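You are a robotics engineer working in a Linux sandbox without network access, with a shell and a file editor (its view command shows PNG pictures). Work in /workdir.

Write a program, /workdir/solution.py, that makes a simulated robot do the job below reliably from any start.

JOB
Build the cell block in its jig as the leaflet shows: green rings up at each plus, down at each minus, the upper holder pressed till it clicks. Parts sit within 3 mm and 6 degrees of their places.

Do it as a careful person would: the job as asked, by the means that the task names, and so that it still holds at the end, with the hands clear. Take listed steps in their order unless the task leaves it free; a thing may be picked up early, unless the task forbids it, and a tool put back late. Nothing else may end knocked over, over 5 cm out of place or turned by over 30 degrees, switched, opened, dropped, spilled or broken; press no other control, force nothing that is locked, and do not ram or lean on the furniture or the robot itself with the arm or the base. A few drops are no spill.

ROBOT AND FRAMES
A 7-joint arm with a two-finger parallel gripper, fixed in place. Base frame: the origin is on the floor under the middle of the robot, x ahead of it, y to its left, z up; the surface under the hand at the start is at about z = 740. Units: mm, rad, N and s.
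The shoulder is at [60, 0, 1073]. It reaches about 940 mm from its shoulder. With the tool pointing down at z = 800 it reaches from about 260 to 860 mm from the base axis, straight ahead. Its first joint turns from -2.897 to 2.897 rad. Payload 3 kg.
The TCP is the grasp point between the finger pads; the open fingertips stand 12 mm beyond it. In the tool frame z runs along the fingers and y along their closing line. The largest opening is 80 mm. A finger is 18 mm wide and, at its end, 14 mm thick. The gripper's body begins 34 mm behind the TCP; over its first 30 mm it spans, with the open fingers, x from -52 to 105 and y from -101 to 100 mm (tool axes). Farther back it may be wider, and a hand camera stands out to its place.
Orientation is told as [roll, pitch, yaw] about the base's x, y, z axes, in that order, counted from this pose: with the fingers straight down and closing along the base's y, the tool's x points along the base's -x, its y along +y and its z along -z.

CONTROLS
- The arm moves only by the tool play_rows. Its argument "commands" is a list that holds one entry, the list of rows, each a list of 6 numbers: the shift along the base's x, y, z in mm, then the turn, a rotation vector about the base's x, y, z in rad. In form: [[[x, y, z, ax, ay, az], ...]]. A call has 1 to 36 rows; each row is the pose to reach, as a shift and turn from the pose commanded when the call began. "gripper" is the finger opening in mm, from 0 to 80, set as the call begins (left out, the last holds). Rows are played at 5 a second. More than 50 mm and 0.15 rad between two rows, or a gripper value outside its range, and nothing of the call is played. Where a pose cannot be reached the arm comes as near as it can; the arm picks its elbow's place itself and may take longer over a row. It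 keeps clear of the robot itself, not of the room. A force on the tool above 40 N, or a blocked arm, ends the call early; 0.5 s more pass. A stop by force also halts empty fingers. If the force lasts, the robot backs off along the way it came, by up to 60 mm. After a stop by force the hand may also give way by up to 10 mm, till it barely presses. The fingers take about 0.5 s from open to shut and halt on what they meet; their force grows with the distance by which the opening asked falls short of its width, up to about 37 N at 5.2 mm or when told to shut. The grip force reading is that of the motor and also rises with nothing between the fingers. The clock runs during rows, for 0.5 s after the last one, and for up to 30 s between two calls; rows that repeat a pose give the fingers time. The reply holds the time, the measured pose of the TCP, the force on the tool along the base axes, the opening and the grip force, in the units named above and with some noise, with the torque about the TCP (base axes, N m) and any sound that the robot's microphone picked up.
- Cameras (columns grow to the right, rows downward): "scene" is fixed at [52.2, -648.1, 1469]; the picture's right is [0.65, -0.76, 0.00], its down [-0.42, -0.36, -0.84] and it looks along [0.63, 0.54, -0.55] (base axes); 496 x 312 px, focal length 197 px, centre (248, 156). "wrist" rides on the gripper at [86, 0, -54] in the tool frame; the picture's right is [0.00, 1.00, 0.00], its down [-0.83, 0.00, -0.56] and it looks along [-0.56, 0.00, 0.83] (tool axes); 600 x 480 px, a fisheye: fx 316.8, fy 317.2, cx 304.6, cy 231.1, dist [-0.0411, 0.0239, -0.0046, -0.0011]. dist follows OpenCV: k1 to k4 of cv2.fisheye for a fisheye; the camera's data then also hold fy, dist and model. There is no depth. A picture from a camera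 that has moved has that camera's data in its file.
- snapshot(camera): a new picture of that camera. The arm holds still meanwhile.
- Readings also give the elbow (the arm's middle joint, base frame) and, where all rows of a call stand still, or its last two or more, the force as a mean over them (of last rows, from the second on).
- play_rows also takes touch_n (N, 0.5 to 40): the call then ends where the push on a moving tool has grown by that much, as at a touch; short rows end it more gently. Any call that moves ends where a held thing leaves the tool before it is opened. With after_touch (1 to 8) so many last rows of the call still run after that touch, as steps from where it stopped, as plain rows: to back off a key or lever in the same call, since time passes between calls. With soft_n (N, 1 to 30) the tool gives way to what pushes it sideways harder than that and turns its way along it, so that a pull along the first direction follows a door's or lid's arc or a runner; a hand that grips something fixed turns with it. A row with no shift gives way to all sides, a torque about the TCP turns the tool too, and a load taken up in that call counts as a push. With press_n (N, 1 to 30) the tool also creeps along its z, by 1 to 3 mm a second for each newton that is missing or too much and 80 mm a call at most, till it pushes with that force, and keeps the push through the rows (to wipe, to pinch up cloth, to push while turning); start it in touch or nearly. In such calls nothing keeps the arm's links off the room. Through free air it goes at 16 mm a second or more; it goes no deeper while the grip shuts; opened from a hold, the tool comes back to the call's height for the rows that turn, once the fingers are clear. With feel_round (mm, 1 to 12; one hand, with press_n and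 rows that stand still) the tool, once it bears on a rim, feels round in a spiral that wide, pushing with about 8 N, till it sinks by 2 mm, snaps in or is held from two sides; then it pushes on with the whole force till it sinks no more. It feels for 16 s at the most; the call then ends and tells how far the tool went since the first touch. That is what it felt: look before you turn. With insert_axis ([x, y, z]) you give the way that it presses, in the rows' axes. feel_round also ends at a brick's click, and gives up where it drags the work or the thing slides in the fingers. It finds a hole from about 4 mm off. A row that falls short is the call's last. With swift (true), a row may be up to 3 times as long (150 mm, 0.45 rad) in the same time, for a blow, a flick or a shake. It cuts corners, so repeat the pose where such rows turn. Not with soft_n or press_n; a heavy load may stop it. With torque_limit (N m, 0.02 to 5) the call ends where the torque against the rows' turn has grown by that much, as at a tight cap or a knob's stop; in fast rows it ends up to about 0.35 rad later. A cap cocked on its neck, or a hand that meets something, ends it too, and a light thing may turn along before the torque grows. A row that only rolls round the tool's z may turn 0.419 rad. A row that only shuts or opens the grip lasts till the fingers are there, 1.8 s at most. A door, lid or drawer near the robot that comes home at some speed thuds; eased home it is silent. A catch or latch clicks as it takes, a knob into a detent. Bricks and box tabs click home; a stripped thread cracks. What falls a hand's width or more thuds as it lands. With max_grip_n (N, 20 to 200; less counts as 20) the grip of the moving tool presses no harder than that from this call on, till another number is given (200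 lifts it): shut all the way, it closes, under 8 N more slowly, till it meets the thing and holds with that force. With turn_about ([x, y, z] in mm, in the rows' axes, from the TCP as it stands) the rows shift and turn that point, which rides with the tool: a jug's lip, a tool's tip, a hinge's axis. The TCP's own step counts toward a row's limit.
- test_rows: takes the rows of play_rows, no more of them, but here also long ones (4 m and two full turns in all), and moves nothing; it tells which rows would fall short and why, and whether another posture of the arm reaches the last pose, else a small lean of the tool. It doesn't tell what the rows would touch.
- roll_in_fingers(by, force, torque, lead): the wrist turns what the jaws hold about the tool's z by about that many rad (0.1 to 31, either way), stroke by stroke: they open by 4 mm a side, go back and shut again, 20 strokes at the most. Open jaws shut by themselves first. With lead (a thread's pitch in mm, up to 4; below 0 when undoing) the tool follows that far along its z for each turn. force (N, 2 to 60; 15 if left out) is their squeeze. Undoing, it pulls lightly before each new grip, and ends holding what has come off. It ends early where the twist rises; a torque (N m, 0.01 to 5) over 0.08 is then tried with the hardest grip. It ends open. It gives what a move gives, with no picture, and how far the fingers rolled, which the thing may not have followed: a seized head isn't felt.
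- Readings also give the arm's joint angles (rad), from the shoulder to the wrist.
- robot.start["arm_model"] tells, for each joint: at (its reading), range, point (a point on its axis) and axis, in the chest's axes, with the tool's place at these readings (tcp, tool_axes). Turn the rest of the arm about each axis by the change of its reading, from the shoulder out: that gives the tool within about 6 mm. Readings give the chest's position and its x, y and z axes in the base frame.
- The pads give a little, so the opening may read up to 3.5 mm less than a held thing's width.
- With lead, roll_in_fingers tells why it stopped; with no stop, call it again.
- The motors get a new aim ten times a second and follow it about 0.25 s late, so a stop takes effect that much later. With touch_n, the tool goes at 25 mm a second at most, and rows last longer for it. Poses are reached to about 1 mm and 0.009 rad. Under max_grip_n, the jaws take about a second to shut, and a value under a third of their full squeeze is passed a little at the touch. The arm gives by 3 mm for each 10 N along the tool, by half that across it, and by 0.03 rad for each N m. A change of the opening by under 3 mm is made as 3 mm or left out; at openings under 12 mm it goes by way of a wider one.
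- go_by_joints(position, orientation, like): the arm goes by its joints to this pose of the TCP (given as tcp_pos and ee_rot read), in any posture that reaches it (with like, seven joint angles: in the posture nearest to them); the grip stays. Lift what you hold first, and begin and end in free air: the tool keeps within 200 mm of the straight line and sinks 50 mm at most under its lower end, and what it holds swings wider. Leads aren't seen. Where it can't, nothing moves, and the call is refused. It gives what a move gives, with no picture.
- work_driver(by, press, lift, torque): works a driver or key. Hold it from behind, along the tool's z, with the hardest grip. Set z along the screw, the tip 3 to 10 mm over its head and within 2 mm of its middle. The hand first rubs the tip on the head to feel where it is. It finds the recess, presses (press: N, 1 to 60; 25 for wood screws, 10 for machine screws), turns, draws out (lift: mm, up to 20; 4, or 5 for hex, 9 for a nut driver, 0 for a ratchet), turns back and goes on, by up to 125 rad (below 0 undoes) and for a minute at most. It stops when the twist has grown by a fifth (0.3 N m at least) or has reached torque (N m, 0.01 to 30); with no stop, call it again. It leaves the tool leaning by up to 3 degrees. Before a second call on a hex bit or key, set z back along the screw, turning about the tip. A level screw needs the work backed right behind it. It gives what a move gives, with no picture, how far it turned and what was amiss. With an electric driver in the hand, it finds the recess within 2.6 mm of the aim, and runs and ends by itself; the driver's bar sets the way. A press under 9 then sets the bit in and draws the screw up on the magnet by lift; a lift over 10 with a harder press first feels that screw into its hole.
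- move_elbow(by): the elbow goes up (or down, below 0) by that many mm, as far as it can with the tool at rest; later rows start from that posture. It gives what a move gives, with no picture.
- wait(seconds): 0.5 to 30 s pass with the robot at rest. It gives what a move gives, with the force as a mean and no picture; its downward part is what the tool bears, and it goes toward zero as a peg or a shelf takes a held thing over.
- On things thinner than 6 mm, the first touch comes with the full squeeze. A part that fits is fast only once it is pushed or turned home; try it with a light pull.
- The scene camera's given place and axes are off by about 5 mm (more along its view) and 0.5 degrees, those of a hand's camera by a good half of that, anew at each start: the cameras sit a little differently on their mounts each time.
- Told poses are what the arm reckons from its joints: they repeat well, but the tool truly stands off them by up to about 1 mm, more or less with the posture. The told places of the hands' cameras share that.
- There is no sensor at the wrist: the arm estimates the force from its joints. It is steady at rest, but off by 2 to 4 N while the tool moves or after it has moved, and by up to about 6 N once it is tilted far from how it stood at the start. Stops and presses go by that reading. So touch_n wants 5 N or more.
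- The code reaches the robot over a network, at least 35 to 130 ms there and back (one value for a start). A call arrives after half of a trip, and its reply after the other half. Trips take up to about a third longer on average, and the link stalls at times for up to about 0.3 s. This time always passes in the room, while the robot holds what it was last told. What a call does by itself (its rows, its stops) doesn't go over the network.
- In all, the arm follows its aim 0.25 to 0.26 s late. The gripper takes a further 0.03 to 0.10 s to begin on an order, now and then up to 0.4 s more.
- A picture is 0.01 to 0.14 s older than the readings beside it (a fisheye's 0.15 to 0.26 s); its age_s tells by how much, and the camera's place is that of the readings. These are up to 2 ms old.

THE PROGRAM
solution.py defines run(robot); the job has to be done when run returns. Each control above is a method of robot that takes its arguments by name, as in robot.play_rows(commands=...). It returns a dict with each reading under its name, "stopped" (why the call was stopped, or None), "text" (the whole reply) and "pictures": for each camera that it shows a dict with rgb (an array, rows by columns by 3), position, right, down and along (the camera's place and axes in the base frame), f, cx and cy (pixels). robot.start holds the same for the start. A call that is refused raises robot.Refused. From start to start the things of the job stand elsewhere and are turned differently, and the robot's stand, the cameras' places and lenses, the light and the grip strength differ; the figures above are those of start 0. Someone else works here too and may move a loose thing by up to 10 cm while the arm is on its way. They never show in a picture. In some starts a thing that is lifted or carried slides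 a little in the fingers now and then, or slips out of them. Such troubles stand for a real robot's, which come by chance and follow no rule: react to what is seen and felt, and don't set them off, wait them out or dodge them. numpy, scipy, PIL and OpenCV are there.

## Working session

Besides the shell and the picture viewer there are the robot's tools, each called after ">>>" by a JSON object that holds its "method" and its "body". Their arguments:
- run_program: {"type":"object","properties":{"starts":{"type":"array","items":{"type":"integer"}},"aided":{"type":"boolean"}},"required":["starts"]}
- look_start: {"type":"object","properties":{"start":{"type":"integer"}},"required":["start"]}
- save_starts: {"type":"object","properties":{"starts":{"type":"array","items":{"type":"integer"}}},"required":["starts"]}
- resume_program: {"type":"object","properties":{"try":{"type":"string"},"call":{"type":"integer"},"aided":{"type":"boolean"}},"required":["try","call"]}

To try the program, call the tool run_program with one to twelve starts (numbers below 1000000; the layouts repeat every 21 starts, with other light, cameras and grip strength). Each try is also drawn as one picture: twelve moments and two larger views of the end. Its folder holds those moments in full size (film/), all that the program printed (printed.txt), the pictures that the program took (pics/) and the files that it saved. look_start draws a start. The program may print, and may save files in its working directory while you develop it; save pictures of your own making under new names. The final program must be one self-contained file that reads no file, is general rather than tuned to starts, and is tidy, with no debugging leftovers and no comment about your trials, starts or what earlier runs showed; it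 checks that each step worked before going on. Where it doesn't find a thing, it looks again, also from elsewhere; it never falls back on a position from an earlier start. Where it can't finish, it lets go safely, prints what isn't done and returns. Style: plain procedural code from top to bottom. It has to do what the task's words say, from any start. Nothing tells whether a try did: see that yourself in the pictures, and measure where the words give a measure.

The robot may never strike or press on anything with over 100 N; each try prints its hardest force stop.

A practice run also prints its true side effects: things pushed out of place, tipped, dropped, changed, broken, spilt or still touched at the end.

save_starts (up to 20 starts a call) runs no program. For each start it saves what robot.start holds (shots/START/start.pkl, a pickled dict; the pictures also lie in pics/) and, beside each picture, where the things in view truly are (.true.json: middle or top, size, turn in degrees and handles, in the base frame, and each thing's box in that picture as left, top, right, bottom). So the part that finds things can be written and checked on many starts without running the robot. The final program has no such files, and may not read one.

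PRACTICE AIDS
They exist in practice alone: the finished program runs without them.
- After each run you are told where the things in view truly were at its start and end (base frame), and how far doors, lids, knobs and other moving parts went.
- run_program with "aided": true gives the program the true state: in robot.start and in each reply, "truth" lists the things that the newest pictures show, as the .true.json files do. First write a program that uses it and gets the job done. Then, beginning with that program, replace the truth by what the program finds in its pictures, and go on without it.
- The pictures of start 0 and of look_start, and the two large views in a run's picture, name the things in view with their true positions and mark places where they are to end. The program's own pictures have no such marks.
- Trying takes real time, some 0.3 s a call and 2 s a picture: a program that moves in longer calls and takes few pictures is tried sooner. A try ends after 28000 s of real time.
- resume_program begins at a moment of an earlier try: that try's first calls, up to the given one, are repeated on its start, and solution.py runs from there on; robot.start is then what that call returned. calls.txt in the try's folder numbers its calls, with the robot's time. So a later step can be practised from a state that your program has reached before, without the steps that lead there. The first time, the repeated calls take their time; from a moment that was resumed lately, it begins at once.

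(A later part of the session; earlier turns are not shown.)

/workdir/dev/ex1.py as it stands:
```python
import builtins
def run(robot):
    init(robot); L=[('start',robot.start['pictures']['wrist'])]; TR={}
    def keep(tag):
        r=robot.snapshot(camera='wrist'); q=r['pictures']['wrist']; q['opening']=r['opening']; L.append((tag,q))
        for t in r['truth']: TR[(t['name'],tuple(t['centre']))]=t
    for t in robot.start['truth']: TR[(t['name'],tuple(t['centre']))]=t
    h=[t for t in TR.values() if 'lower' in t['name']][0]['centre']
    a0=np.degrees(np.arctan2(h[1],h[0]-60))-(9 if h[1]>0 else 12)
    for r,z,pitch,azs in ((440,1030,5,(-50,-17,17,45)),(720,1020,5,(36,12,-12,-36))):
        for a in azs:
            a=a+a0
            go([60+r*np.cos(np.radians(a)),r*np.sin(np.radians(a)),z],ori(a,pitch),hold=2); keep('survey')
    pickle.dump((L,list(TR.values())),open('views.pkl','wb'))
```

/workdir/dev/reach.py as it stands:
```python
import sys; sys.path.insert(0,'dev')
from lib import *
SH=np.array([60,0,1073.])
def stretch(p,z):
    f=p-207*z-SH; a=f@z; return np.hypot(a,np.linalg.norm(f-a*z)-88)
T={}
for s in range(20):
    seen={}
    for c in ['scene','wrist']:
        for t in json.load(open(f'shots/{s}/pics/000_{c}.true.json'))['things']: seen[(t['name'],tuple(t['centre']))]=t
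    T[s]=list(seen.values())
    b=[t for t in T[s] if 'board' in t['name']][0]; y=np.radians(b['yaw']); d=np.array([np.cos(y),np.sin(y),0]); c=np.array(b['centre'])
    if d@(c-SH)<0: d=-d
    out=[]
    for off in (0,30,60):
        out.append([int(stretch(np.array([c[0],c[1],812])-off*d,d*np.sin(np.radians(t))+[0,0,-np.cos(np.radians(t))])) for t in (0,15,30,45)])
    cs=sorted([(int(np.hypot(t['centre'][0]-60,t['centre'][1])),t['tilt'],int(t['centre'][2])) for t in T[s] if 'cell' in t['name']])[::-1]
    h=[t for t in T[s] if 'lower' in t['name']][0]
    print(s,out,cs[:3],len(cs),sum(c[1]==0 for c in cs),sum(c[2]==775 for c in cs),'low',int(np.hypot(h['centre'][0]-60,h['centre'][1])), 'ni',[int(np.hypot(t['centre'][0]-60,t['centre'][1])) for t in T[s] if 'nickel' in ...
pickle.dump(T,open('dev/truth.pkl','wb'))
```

>>> {"method": "run_program", "body": {"starts": [0,2,8,13,15,17], "aided": true}}

```text
start 0: the program crashed; ended at 4 s after 2 calls; force stops 0; side effects: none; picture: runs/007_start0/film.png
truly, at the start (base frame, mm): black lower holder middle [749.0, 282.0, 776.0], turned 16.0 degrees; green sensing board middle [703.0, 608.0, 781.0], turned -15.0 degrees; banded cell middle [726.0, -148.0, 781.0], turned 20.0 degrees; banded cell middle [644.0, -8.0, 775.0], turned 143.0 degrees; banded cell middle [726.0, -194.0, 781.0], turned 114.0 degrees; banded cell middle [680.0, -194.0, 781.0], turned 67.0 degrees; banded cell middle [833.0, 10.0, 775.0], turned -86.0 degrees; banded cell middle [572.0, 315.0, 775.0], turned -113.0 degrees; banded cell middle [680.0, -102.0, 781.0], turned -121.0 degrees; banded cell middle [789.0, 387.0, 781.0], turned -152.0 degrees; banded cell middle [776.0, 431.0, 781.0], turned 114.0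 degrees; banded cell middle [654.0, 520.0, 775.0], turned -4.0 degrees; banded cell middle [732.0, 418.0, 781.0], turned 67.0 degrees; banded cell middle [763.0, 475.0, 781.0], turned 20.0 degrees; tabbed nickel plate middle [602.0, -401.0, 750.0], turned -99.0 degrees; tabbed nickel plate middle [547.0, -166.0, 750.0], turned 130.0 degrees
truly, at the end (base frame, mm): black lower holder middle [749.0, 282.0, 776.0], turned 16.0 degrees; green sensing board middle [703.0, 608.0, 781.0], turned -15.0 degrees; banded cell middle [726.0, -148.0, 781.0], turned 20.0 degrees; banded cell middle [644.0, -8.0, 775.0], turned 143.0 degrees; banded cell middle [726.0, -194.0, 781.0], turned 114.0 degrees; banded cell middle [680.0, -194.0, 781.0], turned 67.0 degrees; banded cell middle [833.0, 10.0, 775.0], turned -86.0 degrees; banded cell middle [572.0, 315.0, 775.0], turned -113.0 degrees; banded cell middle [680.0, -102.0, 781.0], turned -121.0 degrees; banded cell middle [654.0, 520.0, 775.0], turned -4.0 degrees; tabbed nickel plate middle [602.0, -401.0, 750.0], turned -99.0 degrees; tabbed nickel plate middle [547.0, -166.0, 750.0], turned 130.0 degrees; tabbed nickel plate middle [664.0, -277.0, 750.0], turned 84.0 degrees; blue upper holder middle [746.0, 118.0, 748.0], turned 68.0 degrees; yellow cell caddy middle [703.0, -148.0, 752.0], turned -90.0 degrees
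Traceback (most recent call last):
  File "solution.py", line 93, in run
    go([60+r*np.cos(np.radians(a)),r*np.sin(np.radians(a)),z],ori(a,pitch),hold=2); keep('survey')
                                                                                    ~~~~^^^^^^^^^^
  File "solution.py", line 85, in keep
    r=robot.snapshot(camera='wrist'); q=r['pictures']['wrist']; q['opening']=r['opening']; L.append((tag,q))
                                                                             ~^^^^^^^^^^^
KeyError: 'opening'

start 2: the program crashed; ended at 3 s after 2 calls; force stops 0; side effects: none; picture: runs/007_start2/film.png
truly, at the start (base frame, mm): black lower holder middle [742.0, 299.0, 776.0], turned -94.0 degrees; green sensing board middle [705.0, 633.0, 781.0], turned -20.0 degrees; banded cell middle [843.0, -115.0, 775.0], turned 11.0 degrees; banded cell middle [687.0, -78.0, 781.0], turned -46.0 degrees; banded cell middle [716.0, -136.0, 781.0], turned 95.0 degrees; banded cell middle [672.0, -122.0, 781.0], turned 48.0 degrees; banded cell middle [835.0, -4.0, 775.0], turned -128.0 degrees; banded cell middle [614.0, 395.0, 775.0], turned -128.0 degrees; banded cell middle [702.0, -35.0, 781.0], turned -140.0 degrees; banded cell middle [723.0, 440.0, 781.0], turned 165.0 degrees; banded cell middle [744.0, 482.0, 781.0], turned 71.0 degrees; banded cell middle [524.0, 450.0, 775.0], turned 76.0 degrees; banded cell middle [703.0, 502.0, 781.0], turned 24.0 degrees; banded cell middle [764.0, 523.0, 781.0], turned -23.0 degrees; tabbed nickel plate middle [506.0, -279.0, 750.0], turned 73.0 degrees; tabbed nickel plate middle [504.0, -140.0, 750.0], turned -86.0 degrees
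truly, at the end (base frame, mm): black lower holder middle [742.0, 299.0, 776.0], turned -94.0 degrees; green sensing board middle [705.0, 633.0, 781.0], turned -20.0 degrees; banded cell middle [843.0, -115.0, 775.0], turned 11.0 degrees; banded cell middle [687.0, -78.0, 781.0], turned -46.0 degrees; banded cell middle [716.0, -136.0, 781.0], turned 95.0 degrees; banded cell middle [672.0, -122.0, 781.0], turned 48.0 degrees; banded cell middle [835.0, -4.0, 775.0], turned -128.0 degrees; banded cell middle [614.0, 395.0, 775.0], turned -128.0 degrees; banded cell middle [702.0, -35.0, 781.0], turned -140.0 degrees; banded cell middle [723.0, 440.0, 781.0], turned 165.0 degrees; banded cell middle [524.0, 450.0, 775.0], turned 76.0 degrees; banded cell middle [703.0, 502.0, 781.0], turned 24.0 degrees; tabbed nickel plate middle [506.0, -279.0, 750.0], turned 73.0 degrees; tabbed nickel plate middle [504.0, -140.0, 750.0], turned -86.0 degrees; tabbed nickel plate middle [749.0, -324.0, 750.0], turned -162.0 degrees; blue upper holder middle [776.0, 111.0, 748.0], turned 45.0 degrees
Traceback (most recent call last):
  File "solution.py", line 93, in run
    go([60+r*np.cos(np.radians(a)),r*np.sin(np.radians(a)),z],ori(a,pitch),hold=2); keep('survey')
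                                                                                    ~~~~^^^^^^^^^^
  File "solution.py", line 85, in keep
    r=robot.snapshot(camera='wrist'); q=r['pictures']['wrist']; q['opening']=r['opening']; L.append((tag,q))
                                                                             ~^^^^^^^^^^^
KeyError: 'opening'

start 8: the program crashed; ended at 3 s after 2 calls; force stops 0; side effects: none; picture: runs/007_start8/film.png
truly, at the start (base frame, mm): black lower holder middle [767.0, 192.0, 776.0], turned -70.0 degrees; green sensing board middle [655.0, 566.0, 781.0], turned -21.0 degrees; banded cell middle [727.0, -226.0, 781.0], turned 29.0 degrees; banded cell middle [682.0, -233.0, 781.0], turned -18.0 degrees; banded cell middle [735.0, -271.0, 781.0], turned 123.0 degrees; banded cell middle [689.0, -278.0, 781.0], turned 76.0 degrees; banded cell middle [799.0, -119.0, 775.0], turned -61.0 degrees; banded cell middle [584.0, 282.0, 775.0], turned -161.0 degrees; banded cell middle [675.0, -188.0, 781.0], turned -112.0 degrees; banded cell middle [665.0, 351.0, 781.0], turned -160.0 degrees; banded cell middle [659.0, 396.0, 781.0], turned 106.0 degrees; banded cell middle [607.0, 436.0, 781.0], turned -35.0 degrees; banded cell middle [613.0, 390.0, 781.0], turned 59.0 degrees; banded cell middle [653.0, 442.0, 781.0], turned 12.0 degrees; tabbed nickel plate middle [860.0, -177.0, 750.0], turned 97.0 degrees; tabbed nickel plate middle [698.0, -398.0, 750.0], turned -5.0 degrees
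truly, at the end (base frame, mm): black lower holder middle [767.0, 192.0, 776.0], turned -70.0 degrees; banded cell middle [727.0, -226.0, 781.0], turned 29.0 degrees; banded cell middle [682.0, -233.0, 781.0], turned -18.0 degrees; banded cell middle [735.0, -271.0, 781.0], turned 123.0 degrees; banded cell middle [689.0, -278.0, 781.0], turned 76.0 degrees; banded cell middle [799.0, -119.0, 775.0], turned -61.0 degrees; banded cell middle [584.0, 282.0, 775.0], turned -161.0 degrees; banded cell middle [675.0, -188.0, 781.0], turned -112.0 degrees; banded cell middle [665.0, 351.0, 781.0], turned -160.0 degrees; banded cell middle [659.0, 396.0, 781.0], turned 106.0 degrees; banded cell middle [607.0, 436.0, 781.0], turned -35.0 degrees; banded cell middle [613.0, 390.0, 781.0], turned 59.0 degrees; tabbed nickel plate middle [860.0, -177.0, 750.0], turned 97.0 degrees; tabbed nickel plate middle [698.0, -398.0, 750.0], turned -5.0 degrees; tabbed nickel plate middle [593.0, -156.0, 750.0], turned 11.0 degrees; blue upper holder middle [757.0, -3.0, 748.0], turned -30.0 degrees
Traceback (most recent call last):
  File "solution.py", line 93, in run
    go([60+r*np.cos(np.radians(a)),r*np.sin(np.radians(a)),z],ori(a,pitch),hold=2); keep('survey')
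                                                                                    ~~~~^^^^^^^^^^
  File "solution.py", line 85, in keep
    r=robot.snapshot(camera='wrist'); q=r['pictures']['wrist']; q['opening']=r['opening']; L.append((tag,q))
                                                                             ~^^^^^^^^^^^
KeyError: 'opening'

start 13: the program crashed; ended at 2 s after 2 calls; force stops 0; side effects: none; picture: runs/007_start13/film.png
truly, at the start (base frame, mm): black lower holder middle [753.0, 192.0, 776.0], turned 137.0 degrees; green sensing board middle [582.0, 568.0, 781.0], turned -15.0 degrees; banded cell middle [833.0, -191.0, 775.0], turned 150.0 degrees; banded cell middle [669.0, -203.0, 781.0], turned -24.0 degrees; banded cell middle [717.0, -247.0, 781.0], turned 117.0 degrees; banded cell middle [671.0, -249.0, 781.0], turned 70.0 degrees; banded cell middle [763.0, -141.0, 775.0], turned -11.0 degrees; banded cell middle [637.0, 318.0, 775.0], turned 84.0 degrees; banded cell middle [667.0, -157.0, 781.0], turned -118.0 degrees; banded cell middle [738.0, 332.0, 781.0], turned -170.0 degrees; banded cell middle [811.0, 392.0, 775.0], turned 56.0 degrees; banded cell middle [655.0, 474.0, 750.0], turned 47.0 degrees; banded cell middle [694.0, 380.0, 781.0], turned 49.0 degrees; banded cell middle [742.0, 424.0, 781.0], turned 2.0 degrees; tabbed nickel plate middle [813.0, 22.0, 750.0], turned -73.0 degrees; tabbed nickel plate middle [575.0, -274.0, 750.0], turned 110.0 degrees
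truly, at the end (base frame, mm): black lower holder middle [753.0, 192.0, 776.0], turned 137.0 degrees; green sensing board middle [582.0, 568.0, 781.0], turned -15.0 degrees; banded cell middle [833.0, -191.0, 775.0], turned 150.0 degrees; banded cell middle [669.0, -203.0, 781.0], turned -24.0 degrees; banded cell middle [717.0, -247.0, 781.0], turned 117.0 degrees; banded cell middle [671.0, -249.0, 781.0], turned 70.0 degrees; banded cell middle [763.0, -141.0, 775.0], turned -11.0 degrees; banded cell middle [637.0, 318.0, 775.0], turned 84.0 degrees; banded cell middle [667.0, -157.0, 781.0], turned -118.0 degrees; banded cell middle [738.0, 332.0, 781.0], turned -170.0 degrees; banded cell middle [811.0, 392.0, 775.0], turned 56.0 degrees; banded cell middle [655.0, 474.0, 750.0], turned 47.0 degrees; banded cell middle [694.0, 380.0, 781.0], turned 49.0 degrees; banded cell middle [742.0, 424.0, 781.0], turned 2.0 degrees; tabbed nickel plate middle [813.0, 22.0, 750.0], turned -73.0 degrees; tabbed nickel plate middle [575.0, -274.0, 750.0], turned 110.0 degrees
Traceback (most recent call last):
  File "solution.py", line 93, in run
    go([60+r*np.cos(np.radians(a)),r*np.sin(np.radians(a)),z],ori(a,pitch),hold=2); keep('survey')
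                                                                                    ~~~~^^^^^^^^^^
  File "solution.py", line 85, in keep
    r=robot.snapshot(camera='wrist'); q=r['pictures']['wrist']; q['opening']=r['opening']; L.append((tag,q))
                                                                             ~^^^^^^^^^^^
KeyError: 'opening'

start 15: the program crashed; ended at 4 s after 2 calls; force stops 0; side effects: none; picture: runs/007_start15/film.png
truly, at the start (base frame, mm): black lower holder middle [728.0, -335.0, 776.0], turned 87.0 degrees; green sensing board middle [852.0, 22.0, 781.0], turned -76.0 degrees; banded cell middle [496.0, -630.0, 775.0], turned -149.0 degrees; banded cell middle [292.0, -501.0, 775.0], turned 42.0 degrees; banded cell middle [421.0, -604.0, 781.0], turned 71.0 degrees; banded cell middle [387.0, -573.0, 781.0], turned 24.0 degrees; banded cell middle [574.0, -507.0, 775.0], turned -107.0 degrees; banded cell middle [689.0, -184.0, 775.0], turned -79.0 degrees; banded cell middle [449.0, -505.0, 781.0], turned -164.0 degrees; banded cell middle [837.0, -258.0, 781.0], turned 147.0 degrees; banded cell middle [870.0, -226.0, 781.0], turned 53.0 degrees; banded cell middle [752.0, -57.0, 775.0], turned -156.0 degrees; banded cell middle [838.0, -193.0, 781.0], turned 6.0 degrees; banded cell middle [903.0, -193.0, 781.0], turned -41.0 degrees; tabbed nickel plate middle [372.0, -399.0, 750.0], turned 20.0 degrees; tabbed nickel plate middle [231.0, -579.0, 750.0], turned -36.0 degrees
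truly, at the end (base frame, mm): black lower holder middle [728.0, -335.0, 776.0], turned 87.0 degrees; green sensing board middle [852.0, 22.0, 781.0], turned -76.0 degrees; banded cell middle [496.0, -630.0, 775.0], turned -149.0 degrees; banded cell middle [292.0, -501.0, 775.0], turned 42.0 degrees; banded cell middle [421.0, -604.0, 781.0], turned 71.0 degrees; banded cell middle [387.0, -573.0, 781.0], turned 24.0 degrees; banded cell middle [574.0, -507.0, 775.0], turned -107.0 degrees; banded cell middle [689.0, -184.0, 775.0], turned -79.0 degrees; banded cell middle [449.0, -505.0, 781.0], turned -164.0 degrees; banded cell middle [752.0, -57.0, 775.0], turned -156.0 degrees; banded cell middle [838.0, -193.0, 781.0], turned 6.0 degrees; tabbed nickel plate middle [372.0, -399.0, 750.0], turned 20.0 degrees; tabbed nickel plate middle [231.0, -579.0, 750.0], turned -36.0 degrees; tabbed nickel plate middle [222.0, -695.0, 750.0], turned -33.0 degrees; blue upper holder middle [551.0, -430.0, 748.0], turned 42.0 degrees
Traceback (most recent call last):
  File "solution.py", line 93, in run
    go([60+r*np.cos(np.radians(a)),r*np.sin(np.radians(a)),z],ori(a,pitch),hold=2); keep('survey')
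                                                                                    ~~~~^^^^^^^^^^
  File "solution.py", line 85, in keep
    r=robot.snapshot(camera='wrist'); q=r['pictures']['wrist']; q['opening']=r['opening']; L.append((tag,q))
                                                                             ~^^^^^^^^^^^
KeyError: 'opening'

start 17: the program crashed; ended at 2 s after 2 calls; force stops 0; side effects: none; picture: runs/007_start17/film.png
truly, at the start (base frame, mm): black lower holder middle [737.0, 318.0, 776.0], turned 138.0 degrees; green sensing board middle [666.0, 610.0, 781.0], turned -17.0 degrees; banded cell middle [869.0, -61.0, 775.0], turned 69.0 degrees; banded cell middle [658.0, -69.0, 781.0], turned -5.0 degrees; banded cell middle [718.0, -95.0, 781.0], turned 136.0 degrees; banded cell middle [675.0, -112.0, 781.0], turned 89.0 degrees; banded cell middle [739.0, 66.0, 775.0], turned -172.0 degrees; banded cell middle [465.0, 353.0, 775.0], turned -129.0 degrees; banded cell middle [641.0, -26.0, 781.0], turned -99.0 degrees; banded cell middle [754.0, 434.0, 781.0], turned -166.0 degrees; banded cell middle [752.0, 479.0, 781.0], turned 100.0 degrees; banded cell middle [486.0, 405.0, 775.0], turned -20.0 degrees; banded cell middle [706.0, 478.0, 781.0], turned 53.0 degrees; banded cell middle [750.0, 525.0, 781.0], turned 6.0 degrees; tabbed nickel plate middle [678.0, -353.0, 750.0], turned -19.0 degrees; tabbed nickel plate middle [828.0, 71.0, 750.0], turned -120.0 degrees
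truly, at the end (base frame, mm): black lower holder middle [737.0, 318.0, 776.0], turned 138.0 degrees; green sensing board middle [666.0, 610.0, 781.0], turned -17.0 degrees; banded cell middle [869.0, -61.0, 775.0], turned 69.0 degrees; banded cell middle [658.0, -69.0, 781.0], turned -5.0 degrees; banded cell middle [718.0, -95.0, 781.0], turned 136.0 degrees; banded cell middle [675.0, -112.0, 781.0], turned 89.0 degrees; banded cell middle [739.0, 66.0, 775.0], turned -172.0 degrees; banded cell middle [465.0, 353.0, 775.0], turned -129.0 degrees; banded cell middle [641.0, -26.0, 781.0], turned -99.0 degrees; banded cell middle [486.0, 405.0, 775.0], turned -20.0 degrees; tabbed nickel plate middle [678.0, -353.0, 750.0], turned -19.0 degrees; tabbed nickel plate middle [828.0, 71.0, 750.0], turned -120.0 degrees; tabbed nickel plate middle [481.0, 24.0, 750.0], turned -72.0 degrees; blue upper holder middle [753.0, 163.0, 748.0], turned -175.0 degrees; yellow cell caddy middle [680.0, -61.0, 752.0], turned -68.0 degrees
Traceback (most recent call last):
  File "solution.py", line 93, in run
    go([60+r*np.cos(np.radians(a)),r*np.sin(np.radians(a)),z],ori(a,pitch),hold=2); keep('survey')
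                                                                                    ~~~~^^^^^^^^^^
  File "solution.py", line 85, in keep
    r=robot.snapshot(camera='wrist'); q=r['pictures']['wrist']; q['opening']=r['opening']; L.append((tag,q))
                                                                             ~^^^^^^^^^^^
KeyError: 'opening'
```

```bash
cd /workdir; sed -i "s/q\['opening'\]=r\['opening'\]/q['opening']=S['r']['opening']/" dev/ex1.py; cat dev/lib.py dev/mv.py dev/ex1.py > solution.py
```

```text
(no output)
```

>>> {"method": "run_program", "body": {"starts": [2,13,15,17], "aided": true}}

```text
start 2: the program ran to its end; ended at 20 s after 16 calls; force stops 0; side effects: none; picture: runs/008_start2/film.png
truly, at the start (base frame, mm): black lower holder middle [742.0, 299.0, 776.0], turned -94.0 degrees; green sensing board middle [705.0, 633.0, 781.0], turned -20.0 degrees; banded cell middle [843.0, -115.0, 775.0], turned 11.0 degrees; banded cell middle [687.0, -78.0, 781.0], turned -46.0 degrees; banded cell middle [716.0, -136.0, 781.0], turned 95.0 degrees; banded cell middle [672.0, -122.0, 781.0], turned 48.0 degrees; banded cell middle [835.0, -4.0, 775.0], turned -128.0 degrees; banded cell middle [614.0, 395.0, 775.0], turned -128.0 degrees; banded cell middle [702.0, -35.0, 781.0], turned -140.0 degrees; banded cell middle [723.0, 440.0, 781.0], turned 165.0 degrees; banded cell middle [744.0, 482.0, 781.0], turned 71.0 degrees; banded cell middle [524.0, 450.0, 775.0], turned 76.0 degrees; banded cell middle [703.0, 502.0, 781.0], turned 24.0 degrees; banded cell middle [764.0, 523.0, 781.0], turned -23.0 degrees; tabbed nickel plate middle [506.0, -279.0, 750.0], turned 73.0 degrees; tabbed nickel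 plate middle [504.0, -140.0, 750.0], turned -86.0 degrees
truly, at the end (base frame, mm): black lower holder middle [742.0, 299.0, 776.0], turned -94.0 degrees; green sensing board middle [705.0, 633.0, 781.0], turned -20.0 degrees; banded cell middle [843.0, -115.0, 775.0], turned 11.0 degrees; banded cell middle [687.0, -78.0, 781.0], turned -46.0 degrees; banded cell middle [716.0, -136.0, 781.0], turned 95.0 degrees; banded cell middle [672.0, -122.0, 781.0], turned 48.0 degrees; banded cell middle [835.0, -4.0, 775.0], turned -128.0 degrees; banded cell middle [614.0, 395.0, 775.0], turned -128.0 degrees; banded cell middle [702.0, -35.0, 781.0], turned -140.0 degrees; banded cell middle [723.0, 440.0, 781.0], turned 165.0 degrees; banded cell middle [524.0, 450.0, 775.0], turned 76.0 degrees; banded cell middle [703.0, 502.0, 781.0], turned 24.0 degrees; tabbed nickel plate middle [506.0, -279.0, 750.0], turned 73.0 degrees; tabbed nickel plate middle [504.0, -140.0, 750.0], turned -86.0 degrees; tabbed nickel plate middle [749.0, -324.0, 750.0], turned -162.0 degrees; blue upper holder middle [776.0, 111.0, 748.0], turned 45.0 degrees

start 13: the program ran to its end; ended at 19 s after 16 calls; force stops 0; side effects: none; picture: runs/008_start13/film.png
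truly, at the start (base frame, mm): black lower holder middle [753.0, 192.0, 776.0], turned 137.0 degrees; green sensing board middle [582.0, 568.0, 781.0], turned -15.0 degrees; banded cell middle [833.0, -191.0, 775.0], turned 150.0 degrees; banded cell middle [669.0, -203.0, 781.0], turned -24.0 degrees; banded cell middle [717.0, -247.0, 781.0], turned 117.0 degrees; banded cell middle [671.0, -249.0, 781.0], turned 70.0 degrees; banded cell middle [763.0, -141.0, 775.0], turned -11.0 degrees; banded cell middle [637.0, 318.0, 775.0], turned 84.0 degrees; banded cell middle [667.0, -157.0, 781.0], turned -118.0 degrees; banded cell middle [738.0, 332.0, 781.0], turned -170.0 degrees; banded cell middle [811.0, 392.0, 775.0], turned 56.0 degrees; banded cell middle [655.0, 474.0, 750.0], turned 47.0 degrees; banded cell middle [694.0, 380.0, 781.0], turned 49.0 degrees; banded cell middle [742.0, 424.0, 781.0], turned 2.0 degrees; tabbed nickel plate middle [813.0, 22.0, 750.0], turned -73.0 degrees; tabbed nickel plate middle [575.0, -274.0, 750.0], turned 110.0 degrees
truly, at the end (base frame, mm): black lower holder middle [753.0, 192.0, 776.0], turned 137.0 degrees; green sensing board middle [582.0, 568.0, 781.0], turned -15.0 degrees; banded cell middle [833.0, -191.0, 775.0], turned 150.0 degrees; banded cell middle [669.0, -203.0, 781.0], turned -24.0 degrees; banded cell middle [717.0, -247.0, 781.0], turned 117.0 degrees; banded cell middle [671.0, -249.0, 781.0], turned 70.0 degrees; banded cell middle [763.0, -141.0, 775.0], turned -11.0 degrees; banded cell middle [637.0, 318.0, 775.0], turned 84.0 degrees; banded cell middle [667.0, -157.0, 781.0], turned -118.0 degrees; banded cell middle [738.0, 332.0, 781.0], turned -170.0 degrees; banded cell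 middle [811.0, 392.0, 775.0], turned 56.0 degrees; banded cell middle [655.0, 474.0, 750.0], turned 47.0 degrees; banded cell middle [694.0, 380.0, 781.0], turned 49.0 degrees; banded cell middle [742.0, 424.0, 781.0], turned 2.0 degrees; tabbed nickel plate middle [813.0, 22.0, 750.0], turned -73.0 degrees; tabbed nickel plate middle [575.0, -274.0, 750.0], turned 110.0 degrees

start 15: the program ran to its end; ended at 20 s after 16 calls; force stops 0; side effects: none; picture: runs/008_start15/film.png
truly, at the start (base frame, mm): black lower holder middle [728.0, -335.0, 776.0], turned 87.0 degrees; green sensing board middle [852.0, 22.0, 781.0], turned -76.0 degrees; banded cell middle [496.0, -630.0, 775.0], turned -149.0 degrees; banded cell middle [292.0, -501.0, 775.0], turned 42.0 degrees; banded cell middle [421.0, -604.0, 781.0], turned 71.0 degrees; banded cell middle [387.0, -573.0, 781.0], turned 24.0 degrees; banded cell middle [574.0, -507.0, 775.0], turned -107.0 degrees; banded cell middle [689.0, -184.0, 775.0], turned -79.0 degrees; banded cell middle [449.0, -505.0, 781.0], turned -164.0 degrees; banded cell middle [837.0, -258.0, 781.0], turned 147.0 degrees; banded cell middle [870.0, -226.0, 781.0], turned 53.0 degrees; banded cell middle [752.0, -57.0, 775.0], turned -156.0 degrees; banded cell middle [838.0, -193.0, 781.0], turned 6.0 degrees; banded cell middle [903.0, -193.0, 781.0], turned -41.0 degrees; tabbed nickel plate middle [372.0, -399.0, 750.0], turned 20.0 degrees; tabbed nickel plate middle [231.0, -579.0, 750.0], turned -36.0 degrees
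truly, at the end (base frame, mm): black lower holder middle [728.0, -335.0, 776.0], turned 87.0 degrees; green sensing board middle [852.0, 22.0, 781.0], turned -76.0 degrees; banded cell middle [496.0, -630.0, 775.0], turned -149.0 degrees; banded cell middle [292.0, -501.0, 775.0], turned 42.0 degrees; banded cell middle [421.0, -604.0, 781.0], turned 71.0 degrees; banded cell middle [387.0, -573.0, 781.0], turned 24.0 degrees; banded cell middle [574.0, -507.0, 775.0], turned -107.0 degrees; banded cell middle [689.0, -184.0, 775.0], turned -79.0 degrees; banded cell middle [449.0, -505.0, 781.0], turned -164.0 degrees; banded cell middle [752.0, -57.0, 775.0], turned -156.0 degrees; banded cell middle [838.0, -193.0, 781.0], turned 6.0 degrees; tabbed nickel plate middle [372.0, -399.0, 750.0], turned 20.0 degrees; tabbed nickel plate middle [231.0, -579.0, 750.0], turned -36.0 degrees; tabbed nickel plate middle [222.0, -695.0, 750.0], turned -33.0 degrees; blue upper holder middle [551.0, -430.0, 748.0], turned 42.0 degrees; yellow cell caddy middle [435.0, -555.0, 752.0], turned -133.0 degrees

start 17: the program ran to its end; ended at 19 s after 16 calls; force stops 0; side effects: none; picture: runs/008_start17/film.png
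truly, at the start (base frame, mm): black lower holder middle [737.0, 318.0, 776.0], turned 138.0 degrees; green sensing board middle [666.0, 610.0, 781.0], turned -17.0 degrees; banded cell middle [869.0, -61.0, 775.0], turned 69.0 degrees; banded cell middle [658.0, -69.0, 781.0], turned -5.0 degrees; banded cell middle [718.0, -95.0, 781.0], turned 136.0 degrees; banded cell middle [675.0, -112.0, 781.0], turned 89.0 degrees; banded cell middle [739.0, 66.0, 775.0], turned -172.0 degrees; banded cell middle [465.0, 353.0, 775.0], turned -129.0 degrees; banded cell middle [641.0, -26.0, 781.0], turned -99.0 degrees; banded cell middle [754.0, 434.0, 781.0], turned -166.0 degrees; banded cell middle [752.0, 479.0, 781.0], turned 100.0 degrees; banded cell middle [486.0, 405.0, 775.0], turned -20.0 degrees; banded cell middle [706.0, 478.0, 781.0], turned 53.0 degrees; banded cell middle [750.0, 525.0, 781.0], turned 6.0 degrees; tabbed nickel plate middle [678.0, -353.0, 750.0], turned -19.0 degrees; tabbed nickel plate middle [828.0, 71.0, 750.0], turned -120.0 degrees
truly, at the end (base frame, mm): black lower holder middle [737.0, 318.0, 776.0], turned 138.0 degrees; green sensing board middle [666.0, 610.0, 781.0], turned -17.0 degrees; banded cell middle [869.0, -61.0, 775.0], turned 69.0 degrees; banded cell middle [658.0, -69.0, 781.0], turned -5.0 degrees; banded cell middle [718.0, -95.0, 781.0], turned 136.0 degrees; banded cell middle [675.0, -112.0, 781.0], turned 89.0 degrees; banded cell middle [739.0, 66.0, 775.0], turned -172.0 degrees; banded cell middle [465.0, 353.0, 775.0], turned -129.0 degrees; banded cell middle [641.0, -26.0, 781.0], turned -99.0 degrees; banded cell middle [754.0, 434.0, 781.0], turned -166.0 degrees; banded cell middle [752.0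, 479.0, 781.0], turned 100.0 degrees; banded cell middle [486.0, 405.0, 775.0], turned -20.0 degrees; banded cell middle [706.0, 478.0, 781.0], turned 53.0 degrees; banded cell middle [750.0, 525.0, 781.0], turned 6.0 degrees; tabbed nickel plate middle [678.0, -353.0, 750.0], turned -19.0 degrees; tabbed nickel plate middle [828.0, 71.0, 750.0], turned -120.0 degrees
```

```bash
cd /workdir; ls; ls dev runs; cat dev/lib.py dev/mv.py
```

```text
dev
pics
runs
shots
solution.py
start0
dev:
a.png
b.png
col.py
ex1.py
fit.py
jig.pkl
lib.py
m0.png
m1.png
m_jig.py
m_low.py
m_rest.py
m_up.py
mont.py
mv.py
reach.py
show.py
truth.pkl
v5.pkl

runs:
002_start1
003_start0
004_start0
005_start0
006_start0
007_start0
007_start13
007_start15
007_start17
007_start2
007_start8
008_start13
008_start15
008_start17
008_start2
import numpy as np, cv2, json, pickle, time
from scipy.spatial.transform import Rotation as Rot
R0 = np.diag([-1.0, 1.0, -1.0])
def rpy2R(r):
    return Rot.from_euler('xyz', r).as_matrix() @ R0
def R2rpy(R):
    return Rot.from_matrix(R @ R0.T).as_euler('xyz')
def cam_axes(p):
    return np.array([p['right'], p['down'], p['along']], float)
def project(p, X):
    X = np.asarray(X, float)
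    c = (X - np.array(p['position'])) @ cam_axes(p).T
    if 'dist' not in p:
        return np.stack([p['cx'] + p['f'] * c[..., 0] / c[..., 2], p['cy'] + p['f'] * c[..., 1] / c[..., 2]], -1)
    r = np.hypot(c[..., 0], c[..., 1]) + 1e-9
    t = np.arctan2(r, c[..., 2]); k = p['dist']; t2 = t * t
    d = t * (1 + t2 * (k[0] + t2 * (k[1] + t2 * (k[2] + t2 * k[3]))))
    return np.stack([p['cx'] + p['f'] * d * c[..., 0] / r, p['cy'] + p['fy'] * d * c[..., 1] / r], -1)
def rays(p, uv):
    uv = np.asarray(uv, float)
    x = (uv[..., 0] - p['cx']) / p['f']; y = (uv[..., 1] - p['cy']) / p.get('fy', p['f'])
    if 'dist' not in p:
        c = np.stack([x, y, np.ones_like(x)], -1)
    else:
        d = np.hypot(x, y) + 1e-12; t = d.copy(); k = p['dist']
        for _ in range(10):
            t2 = t * t
            t = d / (1 + t2 * (k[0] + t2 * (k[1] + t2 * (k[2] + t2 * k[3]))))
        c = np.stack([np.sin(t) * x / d, np.sin(t) * y / d, np.cos(t)], -1)
    w = c @ cam_axes(p)
    return w / np.linalg.norm(w, axis=-1, keepdims=True)
def on_plane(p, uv, z):
    d = rays(p, uv); o = np.array(p['position'])
    return o + d * ((z - o[2]) / d[..., 2:3])
def loadpic(path):
    p = json.load(open(path.replace('.png', '.json')))
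    p['rgb'] = cv2.imread(path)[..., ::-1].copy()
    return p
def warp(p, origin, ex, ey, w, h, s):
    u, v = np.meshgrid(np.arange(w), np.arange(h))
    X = np.array(origin, float) + (u[..., None] - w / 2) / s * np.array(ex) + (v[..., None] - h / 2) / s * np.array(ey)
    m = project(p, X).astype(np.float32)
    return cv2.remap(p['rgb'], m[..., 0], m[..., 1], cv2.INTER_CUBIC)
def tri(ps, uvs):
    A = np.zeros((3, 3)); b = np.zeros(3)
    for p, uv in zip(ps, uvs):
        d = rays(p, uv); M = np.eye(3) - np.outer(d, d); A += M; b += M @ np.array(p['position'])
    return np.linalg.solve(A, b)
S = {}
def note(r):
    S['r'] = r
    S['p'] = np.array(r['tcp_pos'], float); S['R'] = rpy2R(r['ee_rot'])
def init(robot):
    S['robot'] = robot; note(robot.start); S['cp'] = S['p'].copy(); S['cR'] = S['R'].copy()
def go(p, R=None, step=45, rstep=0.14, hold=0, **kw):
    p = np.array(p, float); R = S['cR'] if R is None else R
    while True:
        d = p - S['cp']; rv = Rot.from_matrix(R @ S['cR'].T).as_rotvec()
        n = max(1, int(np.ceil(np.linalg.norm(d) / step)), int(np.ceil(np.linalg.norm(rv) / rstep)))
        m = min(n, 36 - hold)
        rows = [list(d * i / n) + list(rv * i / n) for i in range(1, m + 1)]
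        rows += [rows[-1]] * hold
        r = S['robot'].play_rows(commands=[[[float(x) for x in w] for w in rows]], **kw)
        note(r)
        if r['stopped']:
            print('STOP', r['stopped']); S['cp'] = S['p'].copy(); S['cR'] = S['R'].copy(); return r
        S['cp'] = S['cp'] + d * m / n; S['cR'] = Rot.from_rotvec(rv * m / n).as_matrix() @ S['cR']
        if np.linalg.norm(S['cp']-S['p'])>4 and not kw.get('press_n'):
            print('SHORT', p, r['text']); S['cp'] = S['p'].copy(); S['cR'] = S['R'].copy(); return r
        if m == n: return r
def snap():
    return S['robot'].snapshot(camera='wrist')['pictures']['wrist']
def ori(yaw=0, pitch=0, roll=0):
    return rpy2R(np.radians([roll, pitch, yaw]))

def view(target, yaw, pitch, dist, up=12):
    """camera looks at the target, which shows `up` degrees above the picture's middle"""
    R = ori(yaw, pitch); a = np.radians(34.2 - up)
    d = R @ np.array([-np.sin(a), 0, np.cos(a)])
    return np.array(target) - d * dist - R @ np.array([86, 0, -54]), R
```

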